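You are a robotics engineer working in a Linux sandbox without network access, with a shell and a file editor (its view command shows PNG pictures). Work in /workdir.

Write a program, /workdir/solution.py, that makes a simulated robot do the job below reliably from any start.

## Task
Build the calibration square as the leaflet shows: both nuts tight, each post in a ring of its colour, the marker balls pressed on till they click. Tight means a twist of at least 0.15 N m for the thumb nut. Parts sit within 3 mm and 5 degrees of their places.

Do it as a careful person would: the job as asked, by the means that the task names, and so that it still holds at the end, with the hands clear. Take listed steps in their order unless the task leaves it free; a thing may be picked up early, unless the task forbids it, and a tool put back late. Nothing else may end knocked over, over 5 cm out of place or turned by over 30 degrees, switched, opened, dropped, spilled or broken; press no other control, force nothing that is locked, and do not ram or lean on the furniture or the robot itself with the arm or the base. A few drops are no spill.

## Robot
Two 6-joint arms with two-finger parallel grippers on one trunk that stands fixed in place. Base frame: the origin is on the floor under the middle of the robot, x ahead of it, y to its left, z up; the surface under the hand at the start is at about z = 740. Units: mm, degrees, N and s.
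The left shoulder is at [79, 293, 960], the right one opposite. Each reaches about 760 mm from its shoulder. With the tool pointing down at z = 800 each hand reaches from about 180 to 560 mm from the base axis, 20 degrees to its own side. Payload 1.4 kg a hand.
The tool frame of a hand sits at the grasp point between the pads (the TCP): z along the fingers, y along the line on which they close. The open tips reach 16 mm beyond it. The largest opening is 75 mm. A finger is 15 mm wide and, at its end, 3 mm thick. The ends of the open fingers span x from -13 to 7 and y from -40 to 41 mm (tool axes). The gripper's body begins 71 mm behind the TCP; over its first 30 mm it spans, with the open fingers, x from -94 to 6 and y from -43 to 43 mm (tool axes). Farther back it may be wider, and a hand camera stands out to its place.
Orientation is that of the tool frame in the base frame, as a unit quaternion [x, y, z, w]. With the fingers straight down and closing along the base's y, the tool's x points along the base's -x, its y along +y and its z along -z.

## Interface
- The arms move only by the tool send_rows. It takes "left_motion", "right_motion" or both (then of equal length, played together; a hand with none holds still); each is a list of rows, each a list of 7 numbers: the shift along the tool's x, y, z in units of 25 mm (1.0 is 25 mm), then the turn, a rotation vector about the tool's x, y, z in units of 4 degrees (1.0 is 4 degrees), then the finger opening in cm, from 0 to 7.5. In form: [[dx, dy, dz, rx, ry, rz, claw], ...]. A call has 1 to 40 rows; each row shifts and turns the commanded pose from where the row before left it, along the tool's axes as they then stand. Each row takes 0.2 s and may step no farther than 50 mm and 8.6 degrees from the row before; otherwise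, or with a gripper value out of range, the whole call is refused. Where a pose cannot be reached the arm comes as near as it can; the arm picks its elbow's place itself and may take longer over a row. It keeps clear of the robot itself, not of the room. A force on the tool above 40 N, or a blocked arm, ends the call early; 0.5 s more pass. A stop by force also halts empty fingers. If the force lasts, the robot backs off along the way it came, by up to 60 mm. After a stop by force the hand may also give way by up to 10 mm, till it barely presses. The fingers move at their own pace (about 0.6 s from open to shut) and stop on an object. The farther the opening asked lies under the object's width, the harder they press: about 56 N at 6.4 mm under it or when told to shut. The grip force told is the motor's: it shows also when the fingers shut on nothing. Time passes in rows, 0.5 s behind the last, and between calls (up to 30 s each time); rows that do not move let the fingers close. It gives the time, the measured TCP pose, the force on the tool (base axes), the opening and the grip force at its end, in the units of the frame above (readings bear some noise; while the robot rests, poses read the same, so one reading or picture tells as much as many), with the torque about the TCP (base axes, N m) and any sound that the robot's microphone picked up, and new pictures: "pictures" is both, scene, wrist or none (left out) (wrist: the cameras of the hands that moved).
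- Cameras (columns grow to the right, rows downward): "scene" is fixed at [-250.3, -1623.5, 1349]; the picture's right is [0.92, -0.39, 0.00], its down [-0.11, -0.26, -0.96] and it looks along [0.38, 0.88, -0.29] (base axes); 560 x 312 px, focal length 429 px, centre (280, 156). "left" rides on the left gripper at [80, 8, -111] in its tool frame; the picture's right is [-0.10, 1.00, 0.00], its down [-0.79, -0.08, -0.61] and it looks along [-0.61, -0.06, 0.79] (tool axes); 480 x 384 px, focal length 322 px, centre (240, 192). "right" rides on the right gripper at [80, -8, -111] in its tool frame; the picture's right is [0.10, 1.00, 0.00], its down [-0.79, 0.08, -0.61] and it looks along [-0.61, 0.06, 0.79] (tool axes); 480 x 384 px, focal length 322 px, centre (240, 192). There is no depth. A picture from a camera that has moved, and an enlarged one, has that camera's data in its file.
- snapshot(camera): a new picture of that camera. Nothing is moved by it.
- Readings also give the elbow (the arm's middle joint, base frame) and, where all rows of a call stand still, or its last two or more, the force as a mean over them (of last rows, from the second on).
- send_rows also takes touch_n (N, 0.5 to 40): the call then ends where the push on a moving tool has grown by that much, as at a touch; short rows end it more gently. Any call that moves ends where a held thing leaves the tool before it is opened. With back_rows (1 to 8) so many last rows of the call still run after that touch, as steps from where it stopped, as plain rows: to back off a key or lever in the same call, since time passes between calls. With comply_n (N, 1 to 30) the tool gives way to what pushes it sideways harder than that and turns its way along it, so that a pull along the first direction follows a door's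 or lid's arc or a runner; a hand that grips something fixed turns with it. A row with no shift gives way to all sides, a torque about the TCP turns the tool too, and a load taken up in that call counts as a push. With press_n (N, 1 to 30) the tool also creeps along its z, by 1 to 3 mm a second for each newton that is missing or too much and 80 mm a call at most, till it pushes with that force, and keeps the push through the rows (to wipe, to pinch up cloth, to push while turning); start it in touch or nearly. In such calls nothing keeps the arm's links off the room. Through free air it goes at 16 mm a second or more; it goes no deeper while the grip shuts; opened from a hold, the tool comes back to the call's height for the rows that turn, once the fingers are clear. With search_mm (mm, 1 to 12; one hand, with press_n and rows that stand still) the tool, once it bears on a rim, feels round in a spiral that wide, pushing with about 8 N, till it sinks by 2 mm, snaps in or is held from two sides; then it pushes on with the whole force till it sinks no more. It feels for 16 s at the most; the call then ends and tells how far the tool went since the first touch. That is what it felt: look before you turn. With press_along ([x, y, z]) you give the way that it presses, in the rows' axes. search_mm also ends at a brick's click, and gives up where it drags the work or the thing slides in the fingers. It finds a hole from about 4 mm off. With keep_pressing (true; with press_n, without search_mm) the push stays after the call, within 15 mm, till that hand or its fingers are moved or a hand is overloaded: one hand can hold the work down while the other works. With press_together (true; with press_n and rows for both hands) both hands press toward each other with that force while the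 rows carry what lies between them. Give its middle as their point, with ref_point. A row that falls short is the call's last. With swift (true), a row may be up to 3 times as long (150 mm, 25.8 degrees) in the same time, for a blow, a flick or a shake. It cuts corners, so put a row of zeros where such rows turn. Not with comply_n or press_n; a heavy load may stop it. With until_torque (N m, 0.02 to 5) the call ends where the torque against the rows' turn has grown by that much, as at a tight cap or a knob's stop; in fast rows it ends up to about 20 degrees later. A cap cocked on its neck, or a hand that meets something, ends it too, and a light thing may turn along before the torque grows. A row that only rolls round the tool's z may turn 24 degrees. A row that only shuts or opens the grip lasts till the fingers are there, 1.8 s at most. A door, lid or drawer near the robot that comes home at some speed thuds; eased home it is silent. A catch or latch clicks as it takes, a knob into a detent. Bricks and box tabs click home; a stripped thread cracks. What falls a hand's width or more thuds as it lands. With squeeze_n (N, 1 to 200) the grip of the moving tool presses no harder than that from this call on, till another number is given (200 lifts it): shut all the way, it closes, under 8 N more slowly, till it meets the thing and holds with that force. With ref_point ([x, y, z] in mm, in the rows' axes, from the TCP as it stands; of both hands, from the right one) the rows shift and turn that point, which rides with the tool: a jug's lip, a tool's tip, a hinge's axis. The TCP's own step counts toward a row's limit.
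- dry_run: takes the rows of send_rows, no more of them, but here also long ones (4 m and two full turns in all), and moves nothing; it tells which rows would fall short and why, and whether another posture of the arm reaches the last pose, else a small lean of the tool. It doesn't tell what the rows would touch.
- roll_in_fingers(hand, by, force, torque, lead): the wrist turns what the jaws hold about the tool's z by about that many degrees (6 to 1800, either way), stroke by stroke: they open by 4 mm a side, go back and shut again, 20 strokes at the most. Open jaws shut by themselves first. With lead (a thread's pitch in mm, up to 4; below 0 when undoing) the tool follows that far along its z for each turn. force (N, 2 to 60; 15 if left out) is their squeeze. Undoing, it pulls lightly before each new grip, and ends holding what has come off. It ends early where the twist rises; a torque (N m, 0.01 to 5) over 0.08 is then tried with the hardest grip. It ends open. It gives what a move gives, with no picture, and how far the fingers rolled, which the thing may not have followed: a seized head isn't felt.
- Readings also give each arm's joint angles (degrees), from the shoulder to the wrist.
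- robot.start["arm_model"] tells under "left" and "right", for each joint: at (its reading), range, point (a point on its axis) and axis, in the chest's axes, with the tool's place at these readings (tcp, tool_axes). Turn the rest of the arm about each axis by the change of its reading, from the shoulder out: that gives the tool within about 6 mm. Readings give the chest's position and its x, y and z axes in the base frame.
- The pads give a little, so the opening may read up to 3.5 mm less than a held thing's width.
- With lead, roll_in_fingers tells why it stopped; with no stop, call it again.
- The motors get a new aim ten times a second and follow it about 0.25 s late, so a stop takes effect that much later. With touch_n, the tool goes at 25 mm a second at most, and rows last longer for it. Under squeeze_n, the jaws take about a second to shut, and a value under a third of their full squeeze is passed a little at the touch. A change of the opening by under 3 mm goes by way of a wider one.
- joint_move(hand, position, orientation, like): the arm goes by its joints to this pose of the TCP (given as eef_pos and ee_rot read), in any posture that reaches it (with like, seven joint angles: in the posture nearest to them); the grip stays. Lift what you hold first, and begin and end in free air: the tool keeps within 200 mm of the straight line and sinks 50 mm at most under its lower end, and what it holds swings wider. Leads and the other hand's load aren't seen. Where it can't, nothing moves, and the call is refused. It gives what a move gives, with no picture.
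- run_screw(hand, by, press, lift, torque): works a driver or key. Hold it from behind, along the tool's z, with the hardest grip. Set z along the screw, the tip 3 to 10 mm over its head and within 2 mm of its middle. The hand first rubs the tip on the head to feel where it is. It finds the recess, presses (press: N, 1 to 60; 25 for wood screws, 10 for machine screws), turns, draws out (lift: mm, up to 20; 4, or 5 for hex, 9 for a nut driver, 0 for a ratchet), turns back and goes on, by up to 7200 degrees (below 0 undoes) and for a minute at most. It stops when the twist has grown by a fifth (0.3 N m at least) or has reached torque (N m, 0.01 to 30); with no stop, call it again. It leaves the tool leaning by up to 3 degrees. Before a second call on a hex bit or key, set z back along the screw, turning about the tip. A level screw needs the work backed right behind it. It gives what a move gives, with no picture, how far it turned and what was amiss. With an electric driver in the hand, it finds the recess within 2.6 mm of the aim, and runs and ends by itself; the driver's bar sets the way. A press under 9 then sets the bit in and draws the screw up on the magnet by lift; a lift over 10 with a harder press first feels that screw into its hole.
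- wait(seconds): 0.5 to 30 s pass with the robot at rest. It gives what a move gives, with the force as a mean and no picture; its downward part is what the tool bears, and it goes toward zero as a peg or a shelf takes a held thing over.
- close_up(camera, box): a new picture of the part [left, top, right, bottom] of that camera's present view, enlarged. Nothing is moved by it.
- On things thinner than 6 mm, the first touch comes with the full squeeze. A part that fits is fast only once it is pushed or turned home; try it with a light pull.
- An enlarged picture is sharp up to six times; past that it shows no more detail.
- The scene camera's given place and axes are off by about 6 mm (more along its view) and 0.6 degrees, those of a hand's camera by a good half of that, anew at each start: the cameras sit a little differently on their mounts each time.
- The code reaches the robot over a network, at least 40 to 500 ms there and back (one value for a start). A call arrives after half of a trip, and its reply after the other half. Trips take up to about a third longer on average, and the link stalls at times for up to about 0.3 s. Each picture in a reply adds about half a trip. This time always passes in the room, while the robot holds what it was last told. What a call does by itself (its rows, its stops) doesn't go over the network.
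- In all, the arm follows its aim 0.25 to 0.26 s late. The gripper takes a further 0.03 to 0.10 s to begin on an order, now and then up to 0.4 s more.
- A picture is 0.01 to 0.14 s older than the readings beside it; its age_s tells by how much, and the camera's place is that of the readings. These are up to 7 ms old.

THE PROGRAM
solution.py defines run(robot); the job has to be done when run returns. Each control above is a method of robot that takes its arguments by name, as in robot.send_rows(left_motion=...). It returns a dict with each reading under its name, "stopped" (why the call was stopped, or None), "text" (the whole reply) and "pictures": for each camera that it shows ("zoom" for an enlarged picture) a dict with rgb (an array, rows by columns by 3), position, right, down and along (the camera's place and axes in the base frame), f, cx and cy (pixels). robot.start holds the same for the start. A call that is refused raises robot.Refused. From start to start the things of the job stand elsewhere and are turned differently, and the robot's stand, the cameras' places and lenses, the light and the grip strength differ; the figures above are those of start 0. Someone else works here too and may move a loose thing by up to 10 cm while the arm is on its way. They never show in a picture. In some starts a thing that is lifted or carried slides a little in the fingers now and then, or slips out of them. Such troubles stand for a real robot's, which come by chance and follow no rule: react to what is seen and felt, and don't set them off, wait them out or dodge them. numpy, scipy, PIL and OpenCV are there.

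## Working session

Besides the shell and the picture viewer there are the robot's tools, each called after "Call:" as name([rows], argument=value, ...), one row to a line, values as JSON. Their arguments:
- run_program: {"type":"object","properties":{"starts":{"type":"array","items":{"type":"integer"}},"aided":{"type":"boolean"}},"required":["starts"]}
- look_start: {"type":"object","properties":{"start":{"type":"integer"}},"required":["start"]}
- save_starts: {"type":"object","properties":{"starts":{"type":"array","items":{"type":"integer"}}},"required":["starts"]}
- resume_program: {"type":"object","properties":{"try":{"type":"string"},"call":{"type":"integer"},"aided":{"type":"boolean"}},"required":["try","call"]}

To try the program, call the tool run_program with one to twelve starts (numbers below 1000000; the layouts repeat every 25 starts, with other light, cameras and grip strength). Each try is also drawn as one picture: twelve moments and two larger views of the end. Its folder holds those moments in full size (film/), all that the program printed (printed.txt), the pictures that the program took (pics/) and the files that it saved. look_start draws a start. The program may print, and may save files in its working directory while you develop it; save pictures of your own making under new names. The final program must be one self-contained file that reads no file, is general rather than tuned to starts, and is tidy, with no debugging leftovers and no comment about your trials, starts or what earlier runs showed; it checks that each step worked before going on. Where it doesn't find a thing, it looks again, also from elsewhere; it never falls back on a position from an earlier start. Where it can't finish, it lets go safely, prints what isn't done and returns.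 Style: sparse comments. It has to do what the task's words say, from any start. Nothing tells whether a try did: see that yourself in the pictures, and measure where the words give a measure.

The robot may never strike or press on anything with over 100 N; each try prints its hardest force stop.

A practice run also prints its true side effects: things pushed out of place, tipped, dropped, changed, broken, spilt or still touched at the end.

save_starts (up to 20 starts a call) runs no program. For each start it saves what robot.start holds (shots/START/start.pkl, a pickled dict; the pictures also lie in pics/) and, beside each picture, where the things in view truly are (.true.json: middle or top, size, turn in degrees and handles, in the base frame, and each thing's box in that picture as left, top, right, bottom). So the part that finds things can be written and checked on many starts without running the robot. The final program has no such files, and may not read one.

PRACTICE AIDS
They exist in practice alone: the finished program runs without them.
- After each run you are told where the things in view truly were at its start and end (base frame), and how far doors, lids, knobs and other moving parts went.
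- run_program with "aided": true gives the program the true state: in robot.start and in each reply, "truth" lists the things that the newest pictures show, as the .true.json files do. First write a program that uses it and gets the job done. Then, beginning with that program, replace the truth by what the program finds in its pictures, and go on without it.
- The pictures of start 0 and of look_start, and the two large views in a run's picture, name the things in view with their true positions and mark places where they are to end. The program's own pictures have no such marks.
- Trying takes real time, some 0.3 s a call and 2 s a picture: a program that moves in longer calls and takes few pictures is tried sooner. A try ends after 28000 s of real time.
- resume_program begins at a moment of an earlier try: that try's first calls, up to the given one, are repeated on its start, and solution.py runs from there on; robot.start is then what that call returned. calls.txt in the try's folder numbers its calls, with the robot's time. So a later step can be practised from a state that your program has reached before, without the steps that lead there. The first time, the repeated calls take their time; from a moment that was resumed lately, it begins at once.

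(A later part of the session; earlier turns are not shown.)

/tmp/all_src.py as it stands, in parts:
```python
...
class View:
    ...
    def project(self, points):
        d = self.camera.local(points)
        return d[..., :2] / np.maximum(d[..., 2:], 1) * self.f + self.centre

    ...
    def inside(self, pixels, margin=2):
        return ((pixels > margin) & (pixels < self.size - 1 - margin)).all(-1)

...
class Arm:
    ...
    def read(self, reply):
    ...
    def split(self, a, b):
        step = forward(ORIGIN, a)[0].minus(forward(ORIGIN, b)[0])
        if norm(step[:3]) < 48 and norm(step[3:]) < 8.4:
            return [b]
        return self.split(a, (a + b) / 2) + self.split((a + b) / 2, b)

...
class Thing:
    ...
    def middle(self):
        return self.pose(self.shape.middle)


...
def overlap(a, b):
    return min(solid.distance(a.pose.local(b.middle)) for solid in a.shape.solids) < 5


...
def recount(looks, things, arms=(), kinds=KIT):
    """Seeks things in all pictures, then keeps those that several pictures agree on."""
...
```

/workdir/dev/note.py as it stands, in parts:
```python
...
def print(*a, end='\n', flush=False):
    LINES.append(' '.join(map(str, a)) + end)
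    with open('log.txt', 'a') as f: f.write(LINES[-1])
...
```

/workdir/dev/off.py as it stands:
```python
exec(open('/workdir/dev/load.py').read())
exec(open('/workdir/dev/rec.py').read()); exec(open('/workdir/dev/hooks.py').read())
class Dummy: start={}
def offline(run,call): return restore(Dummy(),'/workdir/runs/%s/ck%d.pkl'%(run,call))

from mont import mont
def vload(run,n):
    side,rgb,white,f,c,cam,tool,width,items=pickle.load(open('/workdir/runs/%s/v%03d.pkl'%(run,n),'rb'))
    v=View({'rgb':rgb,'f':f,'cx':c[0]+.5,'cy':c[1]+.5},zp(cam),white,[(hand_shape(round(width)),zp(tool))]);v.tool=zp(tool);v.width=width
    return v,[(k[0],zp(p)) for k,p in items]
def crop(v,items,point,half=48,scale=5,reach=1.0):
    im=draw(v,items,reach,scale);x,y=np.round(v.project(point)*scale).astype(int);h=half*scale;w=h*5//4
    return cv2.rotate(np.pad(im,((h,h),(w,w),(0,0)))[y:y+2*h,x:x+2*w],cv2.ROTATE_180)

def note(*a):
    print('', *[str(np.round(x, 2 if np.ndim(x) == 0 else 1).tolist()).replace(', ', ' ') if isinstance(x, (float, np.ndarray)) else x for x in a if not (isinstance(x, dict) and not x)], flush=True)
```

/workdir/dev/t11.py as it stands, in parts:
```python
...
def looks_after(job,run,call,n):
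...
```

Call:
run_program(starts=[93,91,78,59,75,87])

```text
start 93: the program ran to its end; ended at 2006 s after 759 calls; force stops 0; side effects: none; picture: runs/053_start93/film.png
truly, at the start (base frame, mm): corner piece middle [382.0, -122.0, 756.0], turned 87.0 degrees; long arm middle [622.0, 36.0, 750.0], turned -74.0 degrees; short arm middle [496.0, 254.0, 750.0], turned -178.0 degrees; spirit level middle [500.0, 352.0, 749.0], turned -166.0 degrees; spirit level middle [346.0, 182.0, 749.0], turned 19.0 degrees; tall gold post middle [652.0, -319.0, 786.0], turned -95.0 degrees; short red post middle [339.0, -306.0, 759.0], turned 16.0 degrees; medium blue post middle [604.0, -360.0, 775.0], turned -95.0 degrees; short red post middle [596.0, -191.0, 759.0], turned -26.0 degrees; medium blue post middle [656.0, -274.0, 775.0], turned -95.0 degrees; tall gold post middle [648.0, -364.0, 786.0], turned -95.0 degrees; thumb nut middle [393.0, 53.0, 747.0], turned 165.0 degrees; thumb nut middle [393.0, 105.0, 747.0], turned 9.0 degrees; marker ball middle [367.0, -49.0, 754.0], turned -174.0 degrees; marker ball middle [502.0, -87.0, 754.0], turned -68.0 degrees; marker ball middle [410.0, -245.0, 754.0], turned -66.0 degrees
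truly, at the end (base frame, mm): corner piece middle [345.0, -111.0, 756.0], turned 0.0 degrees; long arm middle [461.0, -139.0, 750.0], turned 0.0 degrees; short arm middle [317.0, -23.0, 750.0], turned 90.0 degrees; spirit level middle [317.0, 7.0, 762.0], turned 91.0 degrees; spirit level middle [464.0, -139.0, 762.0], turned 0.0 degrees; tall gold post middle [317.0, 57.0, 788.0], turned -24.0 degrees; short red post middle [567.0, -139.0, 768.0], turned 142.0 degrees; medium blue post middle [318.0, -43.0, 777.0], turned 175.0 degrees; short red post middle [412.0, -138.0, 768.0], turned -114.0 degrees; medium blue post middle [518.0, -138.0, 777.0], turned -74.0 degrees; tall gold post middle [317.0, -138.0, 789.0], turned -47.0 degrees; thumb nut middle [369.0, -139.0, 767.0], turned 65.0 degrees; thumb nut middle [317.0, -87.0, 767.0], turned 12.0 degrees; marker ball middle [318.0, -43.0, 814.0], turned -165.0 degrees; marker ball middle [412.0, -138.0, 796.0], turned -107.0 degrees; marker ball middle [317.0, 57.0, 836.0], turned 26.0 degrees
moves 24 aside 3 descents 26 | REGRIP [0.2 -0.2 -0.1 0.2 0.4 0.1] 0.48 | TROUBLE: stopped in row 11 (left hand): the held thing left the tool; the commanded pose is now the measured o | REGRIP [2.8 -0.0 3.5 0.1 5.9 -0.0] 0.44 | TROUBLE: cannot see the long arm in the fingers | REGRIP [-0.1 0.1 1.5 0.0 0.4 0.0] 1.0 | REGRIP [0.1 0.0 -0.4 0.0 0.1 0.0] 1.0 | REGRIP [-2.5 -0.0 0.2 -0.6 -4.7 -3.4] 0.58 | REGRIP [-0.2 0.0 0.6 0.0 0.2 0.0] 0.8 | RESULT True []

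start 91: the program ran to its end; ended at 1582 s after 650 calls; force stops 0; side effects: none; picture: runs/053_start91/film.png
truly, at the start (base frame, mm): corner piece middle [357.0, -109.0, 756.0], turned -157.0 degrees; long arm middle [557.0, -146.0, 750.0], turned 84.0 degrees; short arm middle [463.0, 74.0, 750.0], turned 1.0 degrees; spirit level middle [357.0, -16.0, 749.0], turned -16.0 degrees; spirit level middle [491.0, 159.0, 749.0], turned 48.0 degrees; tall gold post middle [462.0, -500.0, 786.0], turned -94.0 degrees; short red post middle [321.0, -204.0, 759.0], turned -36.0 degrees; medium blue post middle [414.0, -542.0, 775.0], turned -94.0 degrees; short red post middle [386.0, -230.0, 759.0], turned -21.0 degrees; medium blue post middle [465.0, -455.0, 775.0], turned -94.0 degrees; tall gold post middle [459.0, -545.0, 786.0], turned -94.0 degrees; thumb nut middle [448.0, -98.0, 747.0], turned 76.0 degrees; thumb nut middle [618.0, -66.0, 747.0], turned -10.0 degrees; marker ball middle [529.0, -489.0, 754.0], turned -5.0 degrees; marker ball middle [521.0, -391.0, 754.0], turned -31.0 degrees; marker ball middle [452.0, -233.0, 754.0], turned -57.0 degrees
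truly, at the end (base frame, mm): corner piece middle [340.0, -70.0, 756.0], turned -32.0 degrees; long arm middle [425.0, -154.0, 750.0], turned -31.0 degrees; short arm middle [363.0, 20.0, 750.0], turned 59.0 degrees; spirit level middle [428.0, -156.0, 762.0], turned 149.0 degrees; spirit level middle [378.0, 45.0, 762.0], turned -121.0 degrees; tall gold post middle [404.0, 88.0, 788.0], turned -33.0 degrees; short red post middle [516.0, -209.0, 768.0], turned 0.0 degrees; medium blue post middle [352.0, 2.0, 777.0], turned -11.0 degrees; short red post middle [383.0, -129.0, 768.0], turned 2.0 degrees; medium blue post middle [473.0, -183.0, 777.0], turned -54.0 degrees; tall gold post middle [302.0, -79.0, 789.0], turned 81.0 degrees; thumb nut middle [346.0, -107.0, 767.0], turned 35.0 degrees; thumb nut middle [330.0, -35.0, 767.0], turned -29.0 degrees; marker ball middle [352.0, 2.0, 814.0], turned -31.0 degrees; marker ball middle [302.0, -79.0, 836.0], turned -9.0 degrees; marker ball middle [473.0, -183.0, 814.0], turned -41.0 degrees
moves 21 aside 2 descents 21 | REGRIP [0.3 0.0 -1.4 0.0 5.4 -0.0] 0.7 | RESULT True []

start 78: the program ran to its end; ended at 3409 s after 981 calls; force stops 0; side effects: none; picture: runs/053_start78/film.png
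truly, at the start (base frame, mm): corner piece middle [308.0, 61.0, 756.0], turned -170.0 degrees; long arm middle [436.0, 38.0, 750.0], turned -108.0 degrees; short arm middle [339.0, 224.0, 750.0], turned 4.0 degrees; spirit level middle [329.0, 278.0, 749.0], turned -14.0 degrees; spirit level middle [356.0, 363.0, 749.0], turned -163.0 degrees; tall gold post middle [526.0, -263.0, 786.0], turned -89.0 degrees; short red post middle [222.0, -136.0, 759.0], turned -112.0 degrees; medium blue post middle [482.0, -309.0, 775.0], turned -89.0 degrees; short red post middle [635.0, -344.0, 759.0], turned 61.0 degrees; medium blue post middle [525.0, -218.0, 775.0], turned -89.0 degrees; tall gold post middle [527.0, -308.0, 786.0], turned -89.0 degrees; thumb nut middle [220.0, 346.0, 747.0], turned -167.0 degrees; thumb nut middle [533.0, 159.0, 747.0], turned 14.0 degrees; marker ball middle [545.0, -104.0, 754.0], turned -56.0 degrees; marker ball middle [600.0, -253.0, 754.0], turned 138.0 degrees; marker ball middle [496.0, -143.0, 754.0], turned 41.0 degrees
truly, at the end (base frame, mm): corner piece middle [302.0, -27.0, 756.0], turned -90.0 degrees; long arm middle [274.0, -142.0, 750.0], turned -90.0 degrees; short arm middle [390.0, 1.0, 750.0], turned 0.0 degrees; spirit level middle [274.0, -145.0, 762.0], turned -90.0 degrees; spirit level middle [419.0, 2.0, 762.0], turned 180.0 degrees; tall gold post middle [274.0, 1.0, 789.0], turned -133.0 degrees; short red post middle [274.0, -248.0, 768.0], turned -177.0 degrees; medium blue post middle [274.0, -198.0, 777.0], turned -39.0 degrees; short red post middle [274.0, -93.0, 768.0], turned 121.0 degrees; medium blue post middle [330.0, -110.0, 746.0], turned -128.0 degrees; tall gold post middle [469.0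, 1.0, 788.0], turned -62.0 degrees; thumb nut middle [274.0, -51.0, 767.0], turned 103.0 degrees; thumb nut middle [326.0, 1.0, 767.0], turned 99.0 degrees; marker ball middle [545.0, -104.0, 754.0], turned -56.0 degrees; marker ball middle [600.0, -253.0, 754.0], turned 138.0 degrees; marker ball middle [496.0, -143.0, 754.0], turned 41.0 degrees
 is now the measured on | REGRIP [-0.1 0.1 2.3 -0.0 0.1 -0.0] 1.0 | TROUBLE: stopped in row 1 (right hand): the held thing left the tool; the commanded pose is now the measured o | TROUBLE: cannot find a blue post | TROUBLE: cannot find a blue post | TROUBLE: cannot find a blue post | TROUBLE: cannot get hold of the blue post | TROUBLE: cannot get hold of the blue post | TROUBLE: cannot get hold of the blue post | TROUBLE: cannot get hold of the blue post | TROUBLE: cannot get hold of the blue post | TROUBLE: cannot get hold of the blue post | TROUBLE: cannot get hold of the blue post | TROUBLE: cannot get hold of the blue post | TROUBLE: cannot get hold of the blue post | TROUBLE: cannot get hold of the blue post | TROUBLE: cannot get hold of the blue post | TROUBLE: cannot get hold of the blue post | TROUBLE: cannot get hold of the blue post | TROUBLE: cannot get hold of the blue post | TROUBLE: cannot get hold of the blue post | TROUBLE: cannot get hold of the blue post | RESULT False ['blue post not in place', 'ball not in place', 'ball not in place', 'ball not in place', 'ball n

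start 59: the program ran to its end; ended at 1401 s after 590 calls; force stops 0; side effects: none; picture: runs/053_start59/film.png
truly, at the start (base frame, mm): corner piece middle [294.0, 64.0, 756.0], turned 99.0 degrees; long arm middle [467.0, -74.0, 750.0], turned 24.0 degrees; short arm middle [231.0, 252.0, 750.0], turned -88.0 degrees; spirit level middle [289.0, 390.0, 749.0], turned -103.0 degrees; spirit level middle [386.0, 221.0, 749.0], turned 130.0 degrees; tall gold post middle [507.0, -260.0, 786.0], turned -90.0 degrees; short red post middle [594.0, -242.0, 759.0], turned 168.0 degrees; medium blue post middle [461.0, -305.0, 775.0], turned -90.0 degrees; short red post middle [625.0, -307.0, 759.0], turned -108.0 degrees; medium blue post middle [507.0, -215.0, 775.0], turned -90.0 degrees; tall gold post middle [506.0, -305.0, 786.0], turned -90.0 degrees; thumb nut middle [304.0, 223.0, 747.0], turned -159.0 degrees; thumb nut middle [480.0, 157.0, 747.0], turned -175.0 degrees; marker ball middle [279.0, -116.0, 754.0], turned 154.0 degrees; marker ball middle [557.0, -177.0, 754.0], turned 178.0 degrees; marker ball middle [405.0, -220.0, 762.0], turned 172.0 degrees
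truly, at the end (base frame, mm): corner piece middle [300.0, 11.0, 756.0], turned -30.0 degrees; long arm middle [386.0, -71.0, 750.0], turned -30.0 degrees; short arm middle [319.0, 101.0, 750.0], turned 60.0 degrees; spirit level middle [389.0, -72.0, 762.0], turned 151.0 degrees; spirit level middle [334.0, 126.0, 762.0], turned 61.0 degrees; tall gold post middle [261.0, 1.0, 789.0], turned -110.0 degrees; short red post middle [479.0, -124.0, 768.0], turned -177.0 degrees; medium blue post middle [309.0, 83.0, 777.0], turned 34.0 degrees; short red post middle [344.0, -47.0, 768.0], turned -91.0 degrees; medium blue post middle [435.0, -99.0, 777.0], turned -138.0 degrees; tall gold post middle [359.0, 169.0, 788.0], turned -37.0 degrees; thumb nut middle [288.0, 46.0, 767.0], turned 125.0 degrees; thumb nut middle [307.0, -26.0, 767.0], turned 113.0 degrees; marker ball middle [309.0, 83.0, 814.0], turned -126.0 degrees; marker ball middle [344.0, -47.0, 796.0], turned 107.0 degrees; marker ball middle [261.0, 1.0, 836.0], turned -138.0 degrees
moves 19 aside 0 descents 20 | REGRIP [-0.0 -0.4 0.1 -0.0 0.3 0.0] 0.91 | RESULT True []

start 75: the program ran to its end; ended at 1691 s after 654 calls; force stops 0; side effects: none; picture: runs/053_start75/film.png
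truly, at the start (base frame, mm): corner piece middle [492.0, 277.0, 756.0], turned 17.0 degrees; long arm middle [500.0, 22.0, 750.0], turned -102.0 degrees; short arm middle [341.0, -32.0, 750.0], turned 16.0 degrees; spirit level middle [265.0, 81.0, 749.0], turned 169.0 degrees; spirit level middle [393.0, 75.0, 749.0], turned 126.0 degrees; tall gold post middle [517.0, -332.0, 786.0], turned -92.0 degrees; short red post middle [277.0, -243.0, 759.0], turned -102.0 degrees; medium blue post middle [471.0, -376.0, 775.0], turned -92.0 degrees; short red post middle [462.0, -218.0, 759.0], turned 11.0 degrees; medium blue post middle [519.0, -287.0, 775.0], turned -92.0 degrees; tall gold post middle [516.0, -377.0, 786.0], turned -92.0 degrees; thumb nut middle [356.0, 304.0, 747.0], turned -133.0 degrees; thumb nut middle [337.0, 100.0, 747.0], turned -24.0 degrees; marker ball middle [342.0, -501.0, 754.0], turned 94.0 degrees; marker ball middle [531.0, -142.0, 754.0], turned 34.0 degrees; marker ball middle [335.0, -135.0, 754.0], turned 72.0 degrees
truly, at the end (base frame, mm): corner piece middle [304.0, 108.0, 756.0], turned -60.0 degrees; long arm middle [338.0, -6.0, 750.0], turned -60.0 degrees; short arm middle [368.0, 175.0, 750.0], turned 29.0 degrees; spirit level middle [393.0, 189.0, 762.0], turned -150.0 degrees; spirit level middle [341.0, -10.0, 762.0], turned 120.0 degrees; tall gold post middle [437.0, 213.0, 788.0], turned -49.0 degrees; short red post middle [314.0, 36.0, 768.0], turned -69.0 degrees; medium blue post middle [350.0, 165.0, 777.0], turned -25.0 degrees; short red post middle [391.0, -98.0, 768.0], turned 39.0 degrees; medium blue post middle [366.0, -55.0, 777.0], turned -120.0 degrees; tall gold post middle [266.0,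 118.0, 789.0], turned -17.0 degrees; thumb nut middle [292.0, 73.0, 767.0], turned 143.0 degrees; thumb nut middle [312.0, 144.0, 767.0], turned -58.0 degrees; marker ball middle [266.0, 118.0, 836.0], turned -62.0 degrees; marker ball middle [391.0, -98.0, 796.0], turned -48.0 degrees; marker ball middle [350.0, 165.0, 814.0], turned -165.0 degrees
moves 23 aside 3 descents 22 | TROUBLE: the level is not where it should be | TROUBLE: the red post is not where it should be | RESULT True []

start 87: the program ran to its end; ended at 1567 s after 621 calls; force stops 0; side effects: none; picture: runs/053_start87/film.png
truly, at the start (base frame, mm): corner piece middle [268.0, -61.0, 756.0], turned 156.0 degrees; long arm middle [545.0, 129.0, 750.0], turned -70.0 degrees; short arm middle [438.0, 84.0, 750.0], turned 84.0 degrees; spirit level middle [317.0, 118.0, 749.0], turned -36.0 degrees; spirit level middle [592.0, 325.0, 749.0], turned -20.0 degrees; tall gold post middle [575.0, -307.0, 786.0], turned -98.0 degrees; short red post middle [429.0, -158.0, 759.0], turned -5.0 degrees; medium blue post middle [524.0, -345.0, 775.0], turned -98.0 degrees; short red post middle [538.0, -93.0, 759.0], turned 151.0 degrees; medium blue post middle [581.0, -262.0, 775.0], turned -98.0 degrees; tall gold post middle [568.0, -351.0, 786.0], turned -98.0 degrees; thumb nut middle [376.0, 312.0, 747.0], turned -65.0 degrees; thumb nut middle [434.0, 257.0, 747.0], turned -107.0 degrees; marker ball middle [366.0, -327.0, 754.0], turned 136.0 degrees; marker ball middle [308.0, 44.0, 754.0], turned -99.0 degrees; marker ball middle [564.0, -34.0, 754.0], turned 16.0 degrees
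truly, at the end (base frame, mm): corner piece middle [327.0, -46.0, 756.0], turned -92.0 degrees; long arm middle [299.0, -161.0, 750.0], turned -90.0 degrees; short arm middle [416.0, -22.0, 750.0], turned -2.0 degrees; spirit level middle [299.0, -165.0, 762.0], turned -91.0 degrees; spirit level middle [446.0, -23.0, 762.0], turned -2.0 degrees; tall gold post middle [300.0, -18.0, 789.0], turned -104.0 degrees; short red post middle [299.0, -113.0, 768.0], turned 11.0 degrees; medium blue post middle [396.0, -21.0, 777.0], turned -109.0 degrees; short red post middle [297.0, -268.0, 768.0], turned 31.0 degrees; medium blue post middle [298.0, -217.0, 777.0], turned 176.0 degrees; tall gold post middle [496.0, -24.0, 788.0], turned -62.0 degrees; thumb nut middle [352.0, -19.0, 767.0], turned -124.0 degrees; thumb nut middle [299.0, -70.0, 767.0], turned 154.0 degrees; marker ball middle [300.0, -18.0, 836.0], turned 176.0 degrees; marker ball middle [299.0, -113.0, 796.0], turned -115.0 degrees; marker ball middle [496.0, -24.0, 836.0], turned 20.0 degrees
moves 21 aside 2 descents 21 | REGRIP [0.4 0.0 3.0 0.0 -0.0 0.0] 1.0 | REGRIP [1.8 0.3 3.9 0.1 -0.6 0.2] 0.92 | RESULT True []
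```

```bash
cd /workdir; grep -n "MOVE blue\|TROUBLE\|found\|REGRIP" runs/053_start78/log.txt | cut -c1-220 | head -50; ls runs/053_start78/film runs/053_start78/ck* | tail -30
```

```text
1: found 19
31:[ck88 248s] TROUBLE: stopped in row 10 (left hand): the held thing left the tool; the commanded pose is now the measured one 
32: found nut [471.9 112.3 740.0] -0.69 0.0 15
34:[v11][v12] TROUBLE: the nut is not where it should be 
35: TROUBLE: cannot find a nut 
36: found nut [472.0 111.2 740.0] -6.73 0.0 24
38:[v13][v14] TROUBLE: the nut is not where it should be 
39: found nut [472.0 106.8 740.0] -3.29 0.0 5
43:[ck236 807s] TROUBLE: stopped in row 1 (left hand): the held thing left the tool; the commanded pose is now the measured one 
44: found nut [481.4 95.3 740.0] 0.83 0.0 2
49:[v18] REGRIP [-0.1 0.1 2.3 -0.0 0.1 -0.0] 1.0
113:[v32][ck622 1648s] MOVE blue post right place [519.3 -220.0 747.5] [363.9 -1.2 749.0] 0.34 0.0
116:[ck627 1663s] TROUBLE: stopped in row 1 (right hand): the held thing left the tool; the commanded pose is now the measured one 
117: TROUBLE: cannot find a blue post 
118: TROUBLE: cannot find a blue post 
119: TROUBLE: cannot find a blue post 
123: found blue post [663.1 -643.9 754.0] -66.21 90.0 14
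142:[v39][ck912 2811s] MOVE blue post right place [475.9 -310.9 747.5] [268.5 -199.4 749.0] 0.28 0.0
163:[v48] found ball [309.0 -116.0 740.0] -20.1 0.0 2
164:[ck948 2896s] TROUBLE: cannot get hold of the blue post 
165:[ck950 2928s] TROUBLE: cannot get hold of the blue post 
166:[ck952 2960s] TROUBLE: cannot get hold of the blue post 
167:[ck954 2992s] TROUBLE: cannot get hold of the blue post 
168:[ck956 3023s] TROUBLE: cannot get hold of the blue post 
169:[ck958 3055s] TROUBLE: cannot get hold of the blue post 
170:[ck960 3087s] TROUBLE: cannot get hold of the blue post 
171:[ck962 3119s] TROUBLE: cannot get hold of the blue post 
172:[ck964 3150s] TROUBLE: cannot get hold of the blue post 
173:[ck966 3182s] TROUBLE: cannot get hold of the blue post 
174:[ck968 3213s] TROUBLE: cannot get hold of the blue post 
175:[ck970 3245s] TROUBLE: cannot get hold of the blue post 
176:[ck972 3277s] TROUBLE: cannot get hold of the blue post 
177:[ck974 3309s] TROUBLE: cannot get hold of the blue post 
178:[ck976 3340s] TROUBLE: cannot get hold of the blue post 
179:[ck978 3372s] TROUBLE: cannot get hold of the blue post 
runs/053_start78/ck948.pkl
runs/053_start78/ck950.pkl
runs/053_start78/ck952.pkl
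runs/053_start78/ck954.pkl
runs/053_start78/ck956.pkl
runs/053_start78/ck958.pkl
runs/053_start78/ck960.pkl
runs/053_start78/ck962.pkl
runs/053_start78/ck964.pkl
runs/053_start78/ck966.pkl
runs/053_start78/ck968.pkl
runs/053_start78/ck970.pkl
runs/053_start78/ck972.pkl
runs/053_start78/ck974.pkl
runs/053_start78/ck976.pkl
runs/053_start78/ck978.pkl

runs/053_start78/film:
00_0s.png
01_51s.png
02_171s.png
03_271s.png
04_549s.png
05_847s.png
06_1164s.png
07_1434s.png
08_1961s.png
09_2412s.png
10_3149s.png
11_3409s.png
```

View /workdir/runs/053_start78/film.png

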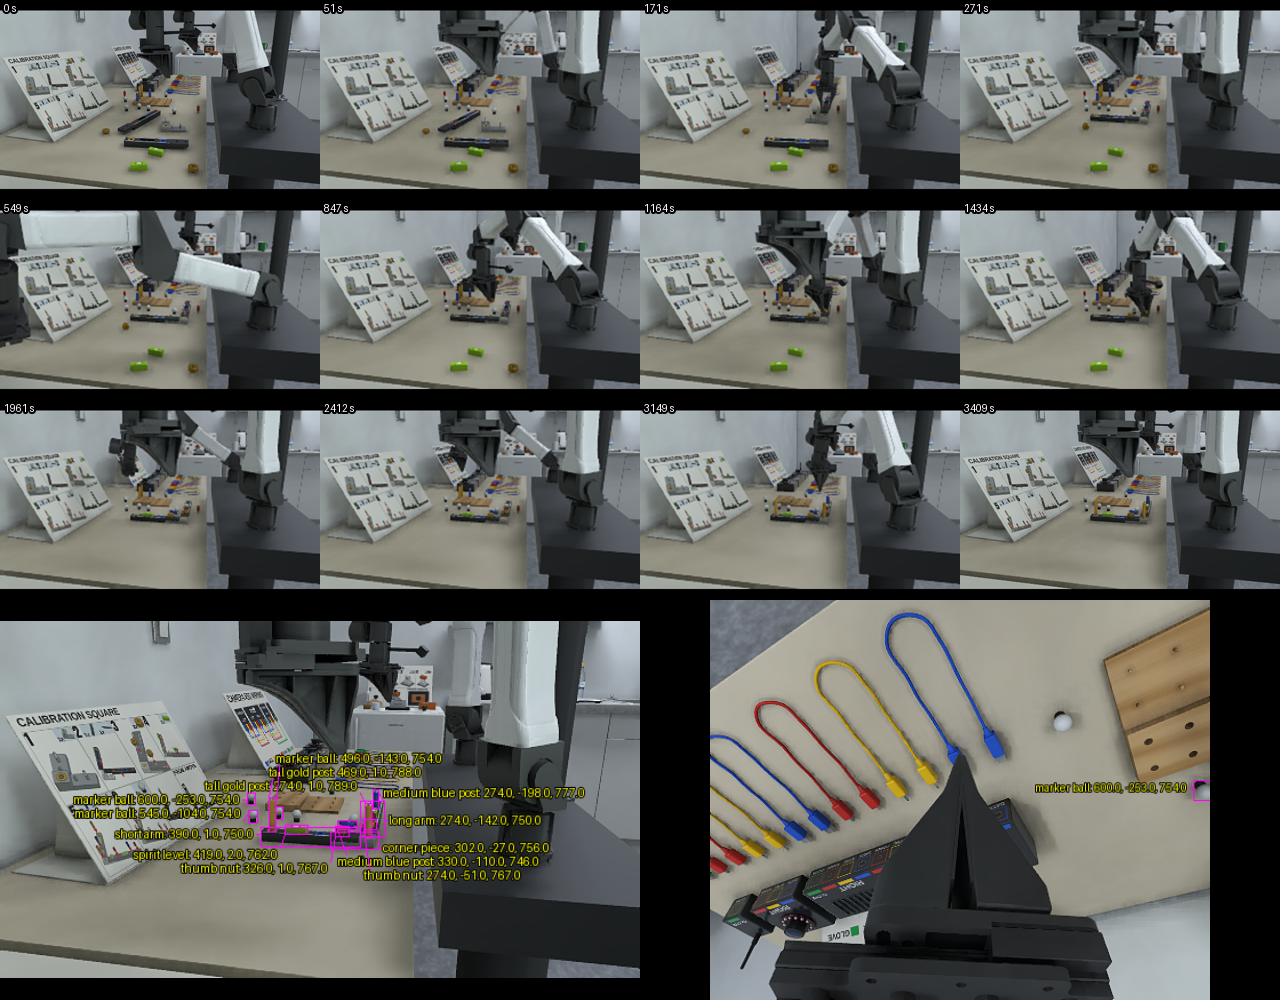

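```bash
cd /workdir; sed -n '28,46p;100,164p' runs/053_start78/log.txt | cut -c1-170 | grep -v "hover\|sunk\|grip \|closed"; cat dev/t11.py; cat dev/t8.py; ls runs/053_start78/pics | sed -n '1,5p'; ls runs/053_start78/pics | wc -l
```

```text
[v9][ck83 237s] MOVE nut left place [528.0 157.4 740.0] [270.4 -51.7 765.5] 0.06 0.0
[v10] seen [2.6 -0.6 -0.0 0.0 0.0 0.0] 0.91 53
[ck88 248s] TROUBLE: stopped in row 10 (left hand): the held thing left the tool; the commanded pose is now the measured one 
 found nut [471.9 112.3 740.0] -0.69 0.0 15
[ck115 352s] MOVE nut left place [471.9 112.3 740.0] [321.4 0.0 765.5] 0.03 0.0
[v11][v12] TROUBLE: the nut is not where it should be 
 TROUBLE: cannot find a nut 
 found nut [472.0 111.2 740.0] -6.73 0.0 24
[ck212 737s] MOVE nut left place [472.0 111.2 740.0] [321.4 0.0 765.5] 0.03 0.0
[v13][v14] TROUBLE: the nut is not where it should be 
 found nut [472.0 106.8 740.0] -3.29 0.0 5
[ck227 782s] MOVE nut left place [472.0 106.8 740.0] [321.4 0.0 765.5] 0.06 0.0
[v15][v16] seen [0.4 0.6 -0.0 0.0 0.0 0.0] 0.72 42
[ck236 807s] TROUBLE: stopped in row 1 (left hand): the held thing left the tool; the commanded pose is now the measured one 
 found nut [481.4 95.3 740.0] 0.83 0.0 2
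[ck244 823s] MOVE nut left place [481.4 95.3 740.0] [321.4 0.0 765.5] 0.05 0.0
[v17] seen [0.6 -0.6 -0.0 -0.0 0.0 0.0] 0.93 54
 flat long arm [0.2 -0.8 0.7 -0.0 -0.0 -0.0] 0.76 278
 sits level [0.1 0.1 -0.8 -0.3 -0.3 -0.1] 0.99 67
[v29][ck604 1604s] MOVE red post right place [628.9 -346.2 740.0] [268.5 -95.5 749.0] 1.27 30.0
[v30] seen [0.2 0.2 0.0 -0.0 0.0 0.0] 1.0 71
 flat long arm [-0.6 0.1 -0.0 0.0 0.0 0.0] 0.86 140
 flat long arm [0.4 -0.0 0.0 0.0 0.0 -0.0] 0.94 113
 sits red post [0.3 0.0 1.3 0.1 0.2 0.0] 0.95 35
[v32][ck622 1648s] MOVE blue post right place [519.3 -220.0 747.5] [363.9 -1.2 749.0] 0.34 0.0
[v33] seen [0.7 0.5 0.1 -0.0 -0.0 0.0] 1.0 106
[ck627 1663s] TROUBLE: stopped in row 1 (right hand): the held thing left the tool; the commanded pose is now the measured one 
 TROUBLE: cannot find a blue post 
 TROUBLE: cannot find a blue post 
 TROUBLE: cannot find a blue post 
 triangulated 0 [680.4 -666.6 755.5] 90.0
 triangulated 0 [680.4 -666.6 755.5] 90.0
 triangulated 0 [680.4 -666.6 755.5] 90.0
 found blue post [663.1 -643.9 754.0] -66.21 90.0 14
[ck879 2730s] MOVE gold post right place [520.1 -265.0 747.5] [268.9 -0.4 749.0] 0.36 0.0
[v34] seen [0.8 0.5 0.2 -0.0 -0.0 0.0] 0.95 114
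 flat corner piece [0.1 0.9 0.1 -0.0 -0.0 0.2] 0.97 112
 flat corner piece [0.3 -0.4 0.0 -0.0 -0.0 0.1] 1.0 60
 sits gold post [0.3 0.2 0.7 -0.3 0.0 0.0] 0.92 67
[v36][ck897 2776s] MOVE gold post right place [520.9 -310.0 747.5] [464.1 -0.5 749.0] 0.61 12.0
[v37] seen [0.4 0.1 0.1 -0.0 0.0 0.0] 0.98 113
 flat short arm [-0.2 0.4 -0.2 0.0 0.0 -0.1] 0.96 178
 flat short arm [0.4 -0.1 0.0 0.0 0.0 -0.1] 0.95 129
 sits gold post [0.1 0.2 0.5 -0.4 0.6 0.0] 0.97 74
[v39][ck912 2811s] MOVE blue post right place [475.9 -310.9 747.5] [268.5 -199.4 749.0] 0.28 0.0
[v40] seen [0.3 -0.2 -0.0 -0.0 -0.0 0.0] 1.0 106
 flat long arm [0.1 -0.3 -0.2 0.0 -0.0 0.0] 0.9 304
 flat long arm [-0.1 0.0 0.2 0.1 -0.0 -0.0] 0.92 282
 sits blue post [0.1 0.3 1.0 -0.2 0.2 0.0] 0.95 52
[v42][ck929 2850s] MOVE red post right place [216.8 -137.8 740.0] [268.4 -249.7 749.0] 0.49 12.0
[v43] doubt ball [319.3 -104.2 740.0]
[v44] seen [-0.4 0.5 -0.0 -0.0 0.0 0.0] 0.75 57
 flat long arm [-1.0 -0.5 -0.2 -0.0 0.0 0.1] 0.84 284
 doubt ball [319.3 -104.2 740.0]
 flat long arm [0.7 0.1 0.2 0.0 -0.0 -0.2] 0.94 288
 sits red post [0.0 -0.0 0.1 0.0 0.0 0.0] 0.94 17
[v47] doubt ball [319.3 -104.2 740.0]
[v48] found ball [309.0 -116.0 740.0] -20.1 0.0 2
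[ck948 2896s] TROUBLE: cannot get hold of the blue post 
exec(open('t8.py').read().split("if __name__")[0])
import json,os
def pic(f):
    p=json.load(open(f[:-3]+'json'));p['rgb']=cv2.imread(f)[...,::-1].copy();return p
def looks_after(job,run,call,n):
    log=pickle.load(open('/workdir/runs/%s/log.pkl'%run,'rb'));out=[]
    files={}
    for f in glob.glob('/workdir/runs/%s/pics/*.png'%run):
        if int(os.path.basename(f).split('_')[0])>call-60: files[f]=None
    want=[(r,s) for _,_,r in log[call:] for s in r['pictures']][:n]
    for f in sorted(files,key=lambda f:int(os.path.basename(f).split('_')[0])):
        p=pic(f);t=int(p['rgb'].astype(np.int64).sum())
        for r,s in want:
            if r['pictures'][s]['sum']==t:
                arm=job.arms[s=='right'];arm.read(r);out.append(Look(arm,{'pictures':{s:p}}))
        if len(out)==len(want): break
    return out
if __name__=='__main__':
    job,move,_=offline('051_start41',590);thing=move.thing
    for a in job.arms:a.held=None
    looks=looks_after(job,'051_start41',594,8);print(len(looks))
    pickle.dump(0,open('/tmp/x','wb'))
    ims=[crop(v,[],np.array([326,-178,761.]),half=70,scale=2) for v in looks if v.inside(v.project(np.array([326,-178,761.])))][:6]
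    rows=[np.hstack(ims[i:i+3]+[ims[0]*0]*(3-len(ims[i:i+3]))) for i in range(0,len(ims),3)]
    cv2.imwrite('/workdir/pics/m0.png',np.vstack(rows))
    for v in looks:
        v.decks=[t for t in job.things if t.kind in FLAT]
        print(v.arm.side,[(p.round(),int(a)) for p,a in v.patches('gold')],[[(p(41*UP).round(),round(Fit([v],thing.shape,p,[6,6,6,1,1,15],3).support,2)) for p in poses] for poses in v.guesses('gold post') if poses])
exec(open('off.py').read())
import glob,re,time
def last(run): return max(int(re.findall(r'ck(\d+)',f)[0]) for f in glob.glob('/workdir/runs/%s/ck*.pkl'%run))
def tell(job,t):
    t0=time.time()
    try: m=job.aside(t)
    except Trouble as e: print(e,'%.0fs'%(time.time()-t0));return
    a=m.start*m.hold
    print(type(m).__name__,m.thing.kind,m.arm.side,a(16*UP).round(),'lean',round(180-a.lean),'q',m.arm.joints_for(a).round(),'->',m.shift if isinstance(m,Drag) else (m.goal.p.round(),round(m.goal.lean)),round(m.cost,2),'%.0fs'%(time.time()-t0))
    return m
if __name__=='__main__':
  for run,mid,yaw,lean in (('049_start35',(338,-92,758),None,72),('049_start39',(332,72,758),None,70)):
    job,_,_=offline(run,last(run));t=[t for t in job.loose if t.kind=='gold post' and t.pose.lean>20][0]
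    print(t.middle,t.pose.lean,t.pose.R[:,2],job.places[0].pose.p,job.places[0].pose.yaw)
    if run[-2:]=='39':
        t.pose=t.pose.turned(rotation(t.pose.R[:,1]*-18),t.middle);t.pose=t.pose.shifted(np.array([326,75,758])-t.middle);print(t.pose.R[:,2],t.pose.p)
    tell(job,t)
    if run[-2:]=='35': t=[t for t in job.loose if t.kind=='blue post'][0];print(t.middle);tell(job,t)
000_left.json
000_left.png
000_right.json
000_right.png
000_scene.json
816
```

```bash
cd /workdir; cat src/g_finding.py
```

```text
# ---------------------------------------------------------------- finding things

WOOD, HOLDER = -0.3, 7.5
KIT = {"corner piece": 1, "long arm": 1, "short arm": 1, "nut": 2, "level": 2,
       "red post": 2, "blue post": 2, "gold post": 2, "ball": 6}


def ring_samples(x, colour):
    return [((x + 7.8 * c, 7.8 * s, DECK), colour.replace("gold", "gilt")) for c, s, _ in ring_points(4)]


# For each kind: the colour and place of a patch that gives it away, the patch's area, and points of known colour.
SIGNS = {
    "corner piece": ("gilt", (0, 0, DECK), 270, ring_samples(0, "gold") + [
        (p, "steel") for a in (38, 65) for b in (-10, 10) for p in ((a, b, 10), (b, a, 10))]),
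    **{kind: ("blue", (x, 0, DECK), 270, [s for ring in RINGS[kind] for s in ring_samples(*ring)] + [
        ((x, 0, DECK), "dark") for x in (39, 64, 115, 178)]) for kind, x in (("long arm", 200), ("short arm", 95))},
    "level": ("green", (0, 0, 9), 950, [((x, y, 10), "green") for x in (-19, -14, 14, 19) for y in (-5, 5)]),
    "nut": ("gold", (0, 0, 9.5), 600, [(p * 9 + 12 * UP, "gold") for p in ring_points(8)]),
    "ball": ("pale", (0, 0, 17.5), 340, [(p * 6 + 17.5 * UP, "pale") for p in ring_points(8)] + [(3 * UP, "dark")]),
    **{colour + " post": (colour, (0, 0, (SPIGOT + top) / 2), 130 + 6 * (top - SPIGOT),
                          [((0, 0, z), colour) for z in np.linspace(SPIGOT + 3, top - 3, 6)])
       for colour, top in POST_TOP.items()}}


class Thing:
    def __init__(self, kind, pose):
        self.kind, self.shape, self.pose = kind, SHAPES[kind], pose
        self.sightings, self.doubtful, self.votes = [], False, 0

    @property
    def rest(self):
        return max(RESTS[self.kind], key=lambda rest: rest.R[2, 2] * self.pose.R[2, 2] + norm(rest.R[2, :2])
                   * norm(self.pose.R[2, :2]) if self.shape.spin <= 30 else rest.R[2] @ self.pose.R[2])

    @property
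    def evidence(self):
        return sum(support - 0.5 for *_, support in self.sightings)

    @property
    def floor(self):
        """The height of what it rests on."""
        return self.middle[2] - self.rest(self.shape.middle)[2]

    @property
    def perched(self):
        return self.floor > TABLE + 12 or "post" in self.kind and 5 < abs(self.pose.lean - 90) < 60

    @property
    def fallen_post(self):
        return "post" in self.kind and self.pose.lean > 20

    @property
    def middle(self):
        return self.pose(self.shape.middle)


class Look(View):
    """A hand camera's picture with the arm's readings."""

    def __init__(self, arm, reply):
        super().__init__(reply["pictures"][arm.side], None, arm.white)
        self.arm, self.q, self.slack, self.width = arm, arm.q, arm.slack, arm.width
        self.error, self.decks = np.zeros(6), []
        self.refresh()

    def camera_for(self, errors):
        return self.arm.tool_at(self.q, self.slack, errors) * self.arm.eye(errors)

    def refresh(self):
        self.camera = self.camera_for(self.arm.errors).nudged(self.error)
        self.tool = self.camera * self.arm.eye().inverse
        self.screens = [(hand_shape(round(self.width)), self.tool)]

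    def patches(self, colour):
        """Middles and areas (pixels) of the patches of a colour."""
        soft = cv2.GaussianBlur(self.image, (0, 0), 0.8)
        match = likeness(soft, colour) > 0.45
        if colour == "pale":
            match &= tint(soft) > 0.08
            depth = cv2.distanceTransform(match.astype(np.uint8), cv2.DIST_L2, 5)
            rows, columns = np.nonzero((depth > 3.5) & (depth == ndimage.maximum_filter(depth, 13)))
            return [(np.array([c, r]), np.pi * depth[r, c] ** 2) for r, c in zip(rows, columns)]
        _, _, stats, middles = cv2.connectedComponentsWithStats(match.astype(np.uint8))
        return [(middle, area) for middle, area in zip(middles[1:], stats[1:, 4]) if area > 15]

    def spots(self, pixel, height, may_be_held):
        """Where a point at some height over the bench, the holder or the square can be."""
        at, higher = self.on_plane(pixel, TABLE + height), self.on_plane(pixel, TABLE + height + DECK)
        around = self.sample(self.project(at - (height - 8) * UP + 16 * ring_points(12)))
        if may_be_held and np.median(tint(around)) < WOOD:
            at = self.on_plane(pixel, TABLE + height + HOLDER)
        return [at] + [higher] * any(solid.distance(deck.pose.local(higher - (height + 5) * UP)) < 0
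                                     for deck in self.decks for solid in deck.shape.solids)

    def guesses(self, kind):
        """For each patch that may belong to this kind, the likely resting poses."""
        colour, anchor, usual, samples = SIGNS[kind]
        shape, colours = SHAPES[kind], np.array([c for _, c in samples])
        for pixel, area in self.patches(colour):
            poses = []
            for rest, at in [(rest, at) for rest in RESTS[kind]
                             for at in self.spots(pixel, rest(anchor)[2], shape.spin == 0)]:
                if not (on_bench(at) and 0.3 < area * (self.camera.local(at)[2] / self.f) ** 2 / usual < 2.4):
                    continue
                yaws = np.arange(0, 360, 2.0) if shape.spin > 30 or 10 < rest.lean < 170 else [0]
                points = rest([p for p, _ in samples]) - rest(anchor)
                rgb = self.sample(self.project(at + np.array([points @ rz(yaw).T for yaw in yaws])))
                score = sum(likeness(rgb[:, colours == c], c).sum(1) for c in set(colours)) / len(points)
                best = np.argmax(ndimage.gaussian_filter1d(score, 3, mode="wrap"))
                if score[best] > 0.6:
                    ends = (0, 180) if "post" in kind and rest.lean > 10 else (0,)
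                    poses += [Pose(at, rz(yaws[best] + end)) * Pose(-rest(anchor)) * rest for end in ends]
            yield poses


def without_spin(thing, pose, before):
    """The pose, but for a round thing turned about its own axis as it was before."""
    return Pose(pose.p, swing(before.R[:, 2], pose.R[:, 2]) @ before.R) if thing.shape.spin <= 30 else pose


def on_bench(p):
    return 150 < p[0] < 780 and -700 < p[1] < 560


def measure(looks, kind, pose, reach, others=(), loose=1.0, share=0.4, needed=None):
    """The fit of a resting thing near a pose, or None if it isn't there."""
    shape = SHAPES[kind]
    spread = [2 * reach, 2 * reach, loose * (4 if shape.spin == 0 else 1.5), 0.7 * loose, 0.7 * loose,
              15 if shape.spin <= 30 else 1.5 * reach]
    fit = Fit(looks, shape, pose, spread, reach, others)
    needed = needed or (0.74 if kind == "corner piece" else 0.6)  # one of its plates alone fits when it is turned
    good = fit.support > needed and fit.count >= 30 and fit.shown > share
    return fit if good and (kind != "level" or all(bubble_agrees(look, fit.pose) for look in looks)) else None


def bubble_agrees(look, pose):
    """A level shows its bubble on top only if it is upright."""
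    top = pose(9 * UP)[None] + 8.5 * UP
    green = likeness(look.sample(look.project(top)), "green")[0]
    return green > 0.5 if pose.lean > 20 else green < 0.95 or not look.sees(top)[0]


def ends_agree(look, kind, pose):
    """A vote against (below 0) or for a post's direction, by the bare metal on the end that faces the camera."""
    top, eye = POST_TOP[kind.split()[0]], pose.local(look.camera.p)
    upper = eye[2] > (SPIGOT + top) / 2
    out = np.arange(-2, 3, 0.5)[:, None, None]
    lines = np.linspace(-5.5, 5.5, 45)[:, None] * unit(cross(UP, eye)) + (top + out if upper else SPIGOT - out) * UP
    rgb = look.sample(look.project(pose(lines))) + 0.03
    colour = np.ptp(rgb, axis=2) / rgb.max(2)
    rim = np.minimum(colour[:, :6].max(1), colour[:, -6:].max(1))
    widths = 0.25 * (1 - ramp(colour / (rim[:, None] + 0.01), 0.35, 0.8)).sum(1)
    width = widths[rim > max(0.7 * colour.max(), 0.3)].max(initial=0) * look.sees(pose(lines[4])).all()
    note("stub", width, upper)
    spigot = 2 if width > 7.2 else -1 if 3.5 < width < 6.6 else 0
    return -spigot if upper else spigot


def end_for_end(kind, pose):
    return pose * Pose((SPIGOT + POST_TOP[kind.split()[0]]) * UP, rx(180))


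def calibrate(arms, things, rounds=3, resting=True):
    """Fits the arms' errors and the things' poses to all sightings."""
    count = len(Arm.USUAL)
    size = count * len(arms) + 6 * len(things)
    looks = {}
    for i, thing in enumerate(things):
        for look, relative, information, _ in thing.sightings:
            looks.setdefault(look, []).append((i, relative, information))
    for _ in range(rounds):
        H, g, solved = np.zeros((size, size)), np.zeros(size), []
        for k, arm in enumerate(arms):
            own = k * count + np.arange(count)
            H[own, own], g[own] = Arm.SPREAD ** -2, (Arm.USUAL - arm.errors) / Arm.SPREAD ** 2
        for i, thing in enumerate(things):
            own, off = count * len(arms) + 6 * i + np.arange(6), thing.floor - TABLE
            lean = np.degrees(cross(UP, thing.pose.R @ thing.rest.R[2]))
            stiff = 1 / np.square([100, 100, 30, 15, 15, 50] if thing.perched or not resting else
                                  [100, 100, 5 if thing.shape.spin == 0 else 0.1, 0.05, 0.05, 50])
            H[own, own], g[own] = stiff, -stiff * [0, 0, off, lean[0], lean[1], 0]
        for look, sightings in looks.items():
            arm, camera = look.arm, look.camera_for(look.arm.errors)
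            free = arms.index(arm) * count + np.arange(count) if arm in arms else np.arange(0)
            slope = np.reshape([look.camera_for(arm.errors + e).minus(camera) / 0.01
                                for e in 0.01 * np.eye(len(free))], (-1, 6)).T
            both, A, b = np.kron(np.eye(2), camera.R), np.zeros((size + 6, size + 6)), np.zeros(size + 6)
            for i, relative, information in sightings:
                seen, known = camera * relative, things[i].pose * Pose(things[i].shape.middle)
                miss = seen.minus(known)
                if things[i].shape.spin <= 30:
                    miss[3:] = np.degrees(cross(known.R[:, 2], seen.R[:, 2]))
                lever = np.eye(6)
                lever[:3, 3:] = np.radians(cross(np.eye(3), seen.p - camera.p)).T
                weight, left = both @ information @ both.T, miss + lever @ look.error
                weight = weight / (1 + left @ weight @ left / 25) ** 0.75
                used = np.r_[free, count * len(arms) + 6 * i + np.arange(6), size + np.arange(6)]
                J = np.hstack([lever @ slope, -np.eye(6), lever])
                A[np.ix_(used, used)] += J.T @ weight @ J
                b[used] -= J.T @ weight @ miss
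            own = np.linalg.inv(A[size:, size:] + np.diag(np.repeat([0.25, 0.07], 3) ** -2.0))
            H += A[:size, :size] - A[:size, size:] @ own @ A[size:, :size]
            g += b[:size] - A[:size, size:] @ own @ b[size:]
            solved.append((look, own @ b[size:], own @ A[size:, :size]))
        step = np.linalg.solve(H, g)
        for k, arm in enumerate(arms):
            arm.errors = arm.errors + step[k * count:(k + 1) * count]
        for thing, move in zip(things, step[count * len(arms):].reshape(-1, 6)):
            centre = Pose(thing.shape.middle)
            thing.pose = (thing.pose * centre).nudged(move) * centre.inverse
        for look, alone, coupled in solved:
            look.error = alone - coupled @ step


def add_sighting(thing, look, fit):
    both = np.kron(np.eye(2), look.camera.R)
    relative = look.camera.inverse * fit.pose * Pose(thing.shape.middle)
    thing.sightings.append((look, relative, both.T @ fit.information @ both, fit.support))


def triangulate(thing, looks, others):
    """Fits a thing that may lie at any height and slope."""
    for reach in (9, 5, 3):
        for look in looks:
            fit = Fit([look], thing.shape, thing.pose, [6, 6, 6, 12, 12, 12], reach, others)
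            if fit.support > 0.6 and fit.count >= 20:
                add_sighting(thing, look, fit)
        if len(thing.sightings) > 1:
            before = thing.pose
            calibrate((), [thing], resting=False)
            thing.pose = without_spin(thing, thing.pose, before)
        note("triangulated", len(thing.sightings), thing.middle, thing.pose.lean)
        thing.sightings = []


def spot(look, things, reach, kinds=KIT, fresh=True):
    """Finds things in a picture, and adds them or their sightings to the list."""
    look.refresh()
    for kind in kinds:
        shape, known, seen = SHAPES[kind], [thing for thing in things if thing.kind == kind], []
        starts = [[t.pose] for t in known if look.sees(t.middle[None])[0]]
        for poses in starts + (list(look.guesses(kind)) if fresh else []):
            if not poses or any(norm(look.project(poses[0](shape.middle)) - pixel) < 12 for pixel in seen):
                continue
            best = None
            for pose in poses:
                fit = measure([look], kind, pose, reach, loose=reach / 2)
                if fit and (best is None or fit.support > best.support + 0.03):
                    best = fit
                if best and best.support > 0.9 and best.pose.lean < 10:
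                    break
            if best:
                found = Thing(kind, best.pose)
                seen.append(look.project(found.middle))
                ray = unit(found.middle - look.camera.p)
                gaps = [norm(cross(t.middle - found.middle, ray)) + 0.3 * norm(t.middle - found.middle)
                        + 0.5 * angle_between(t.pose.R[:, 2], found.pose.R[:, 2]) for t in known]
                if not gaps or min(gaps) > 4 * reach:
                    known.append(found)
                    things.append(found)
                    gaps.append(0)
                thing = known[np.argmin(gaps)]
                if not (thing.sightings and thing.sightings[-1][0] is look):
                    add_sighting(thing, look, best)


def overlap(a, b):
    return min(solid.distance(a.pose.local(b.middle)) for solid in a.shape.solids) < 5


def weed(things, spare=0):
    """Keeps the best seen things of each kind."""
    kept = []
    for thing in sorted(things, key=lambda t: -t.evidence * (1.5 - t.pose.lean / 180 + (t.shape.spin == 360))):
        if (thing.sightings and -4 < thing.floor - TABLE < 24 and not any(overlap(k, thing) for k in kept)
                and sum(k.kind == thing.kind for k in kept) < KIT[thing.kind] + spare):
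            kept.append(thing)
    return kept


def balance(looks):
    """Takes each camera's white from the middle of the bench."""
    points = np.array(list(itertools.product(range(320, 560, 8), range(-440, 300, 8), [TABLE])))
    for arm in {look.arm for look in looks}:
        own = [look for look in looks if look.arm is arm]
        rgb = np.vstack([look.sample(look.project(points))[look.sees(points, grow=8)] for look in own])
        ratio = np.median(rgb[np.abs(tint(rgb) - np.median(tint(rgb))) < 0.05], 0)
        arm.white = arm.white * ratio
        for look in own:
            look.image /= ratio


def find_things(arms, looks):
    """Finds the parts in the pictures, and the arms' errors along with them."""
    things = []
    for i, look in enumerate(looks):
        spot(look, things, 7 if sum(other.arm is look.arm for other in looks[:i]) < 5 else 5)
        calibrate(arms, things, 2)
        things = weed(things, 3)
    return recount(looks, things, arms)


def recount(looks, things, arms=(), kinds=KIT):
    """Seeks things in all pictures, then keeps those that several pictures agree on."""
    for spare in (8, 0):
        for thing in things:
            thing.sightings = []
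        for look in looks:
            spot(look, things, 3, kinds, fresh=spare > 0)
        calibrate(arms, things)
        things = weed(things, spare)
    return things
```

```bash
cd /workdir/dev; cat > /tmp/o2.py <<'E'
import os; os.chdir('/workdir/dev')
exec(open('t11.py').read().split("if __name__=='__main__':\n    job,move")[0])
R='053_start78'
ims=[]
for n in (11,12,13,14,15,16,17):
    v,items=vload(R,n); ims.append(crop(v,[],np.array([472,110,747.]) if n<17 else np.array([481,95,747.]),half=36,scale=4))
job,move,_=offline(R,627)
for a in job.arms:a.held=None
looks=looks_after(job,R,628,14);print(len(looks))
P=np.array([330,-110,746.])
for v in looks:
    if v.inside(v.project(P)) and len(ims)<12: ims.append(crop(v,[],P,half=36,scale=4))
rows=[np.hstack(ims[i:i+4]+[ims[0]*0]*(4-len(ims[i:i+4]))) for i in range(0,len(ims),4)]
cv2.imwrite('/workdir/pics/m0.png',np.vstack(rows))
for i in range(2,len(looks)+1):
    f=recount(looks[max(0,i-4):i],[],kinds=['blue post'])
    print(i,[(t.middle.round(),len(t.sightings),round(t.evidence,2),[k.kind for k in job.things if overlap(k,t)]) for t in f])
E
python /tmp/o2.py
```

```text
14
2 []
3 []
4 [(array([ 324., -110.,  746.]), 1, np.float64(0.36), ['ball'])]
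5 [(array([ 479., -321.,  770.]), 1, np.float64(0.5), ['blue post']), (array([ 322., -110.,  746.]), 2, np.float64(0.73), ['ball'])]
6 [(array([ 477., -317.,  773.]), 2, np.float64(1.0), ['blue post']), (array([ 322., -110.,  746.]), 3, np.float64(1.18), ['ball'])]
7 [(array([ 477., -317.,  773.]), 2, np.float64(1.0), ['blue post']), (array([ 322., -110.,  746.]), 3, np.float64(1.18), ['ball'])]
8 [(array([ 480., -327.,  769.]), 2, np.float64(1.0), [])]
9 [(array([ 322., -113.,  744.]), 2, np.float64(0.92), ['ball']), (array([ 478., -322.,  771.]), 1, np.float64(0.5), ['blue post'])]
10 [(array([ 321., -111.,  748.]), 2, np.float64(0.66), ['ball'])]
11 [(array([ 321., -111.,  748.]), 2, np.float64(0.66), ['ball'])]
12 [(array([ 322., -111.,  747.]), 3, np.float64(0.93), ['ball'])]
13 [(array([ 480., -324.,  768.]), 1, np.float64(0.5), []), (array([ 324., -111.,  745.]), 2, np.float64(0.5), ['ball'])]
14 [(array([ 473., -310.,  779.]), 2, np.float64(0.97), ['blue post']), (array([ 325., -110.,  747.]), 1, np.float64(0.27), ['ball'])]
```

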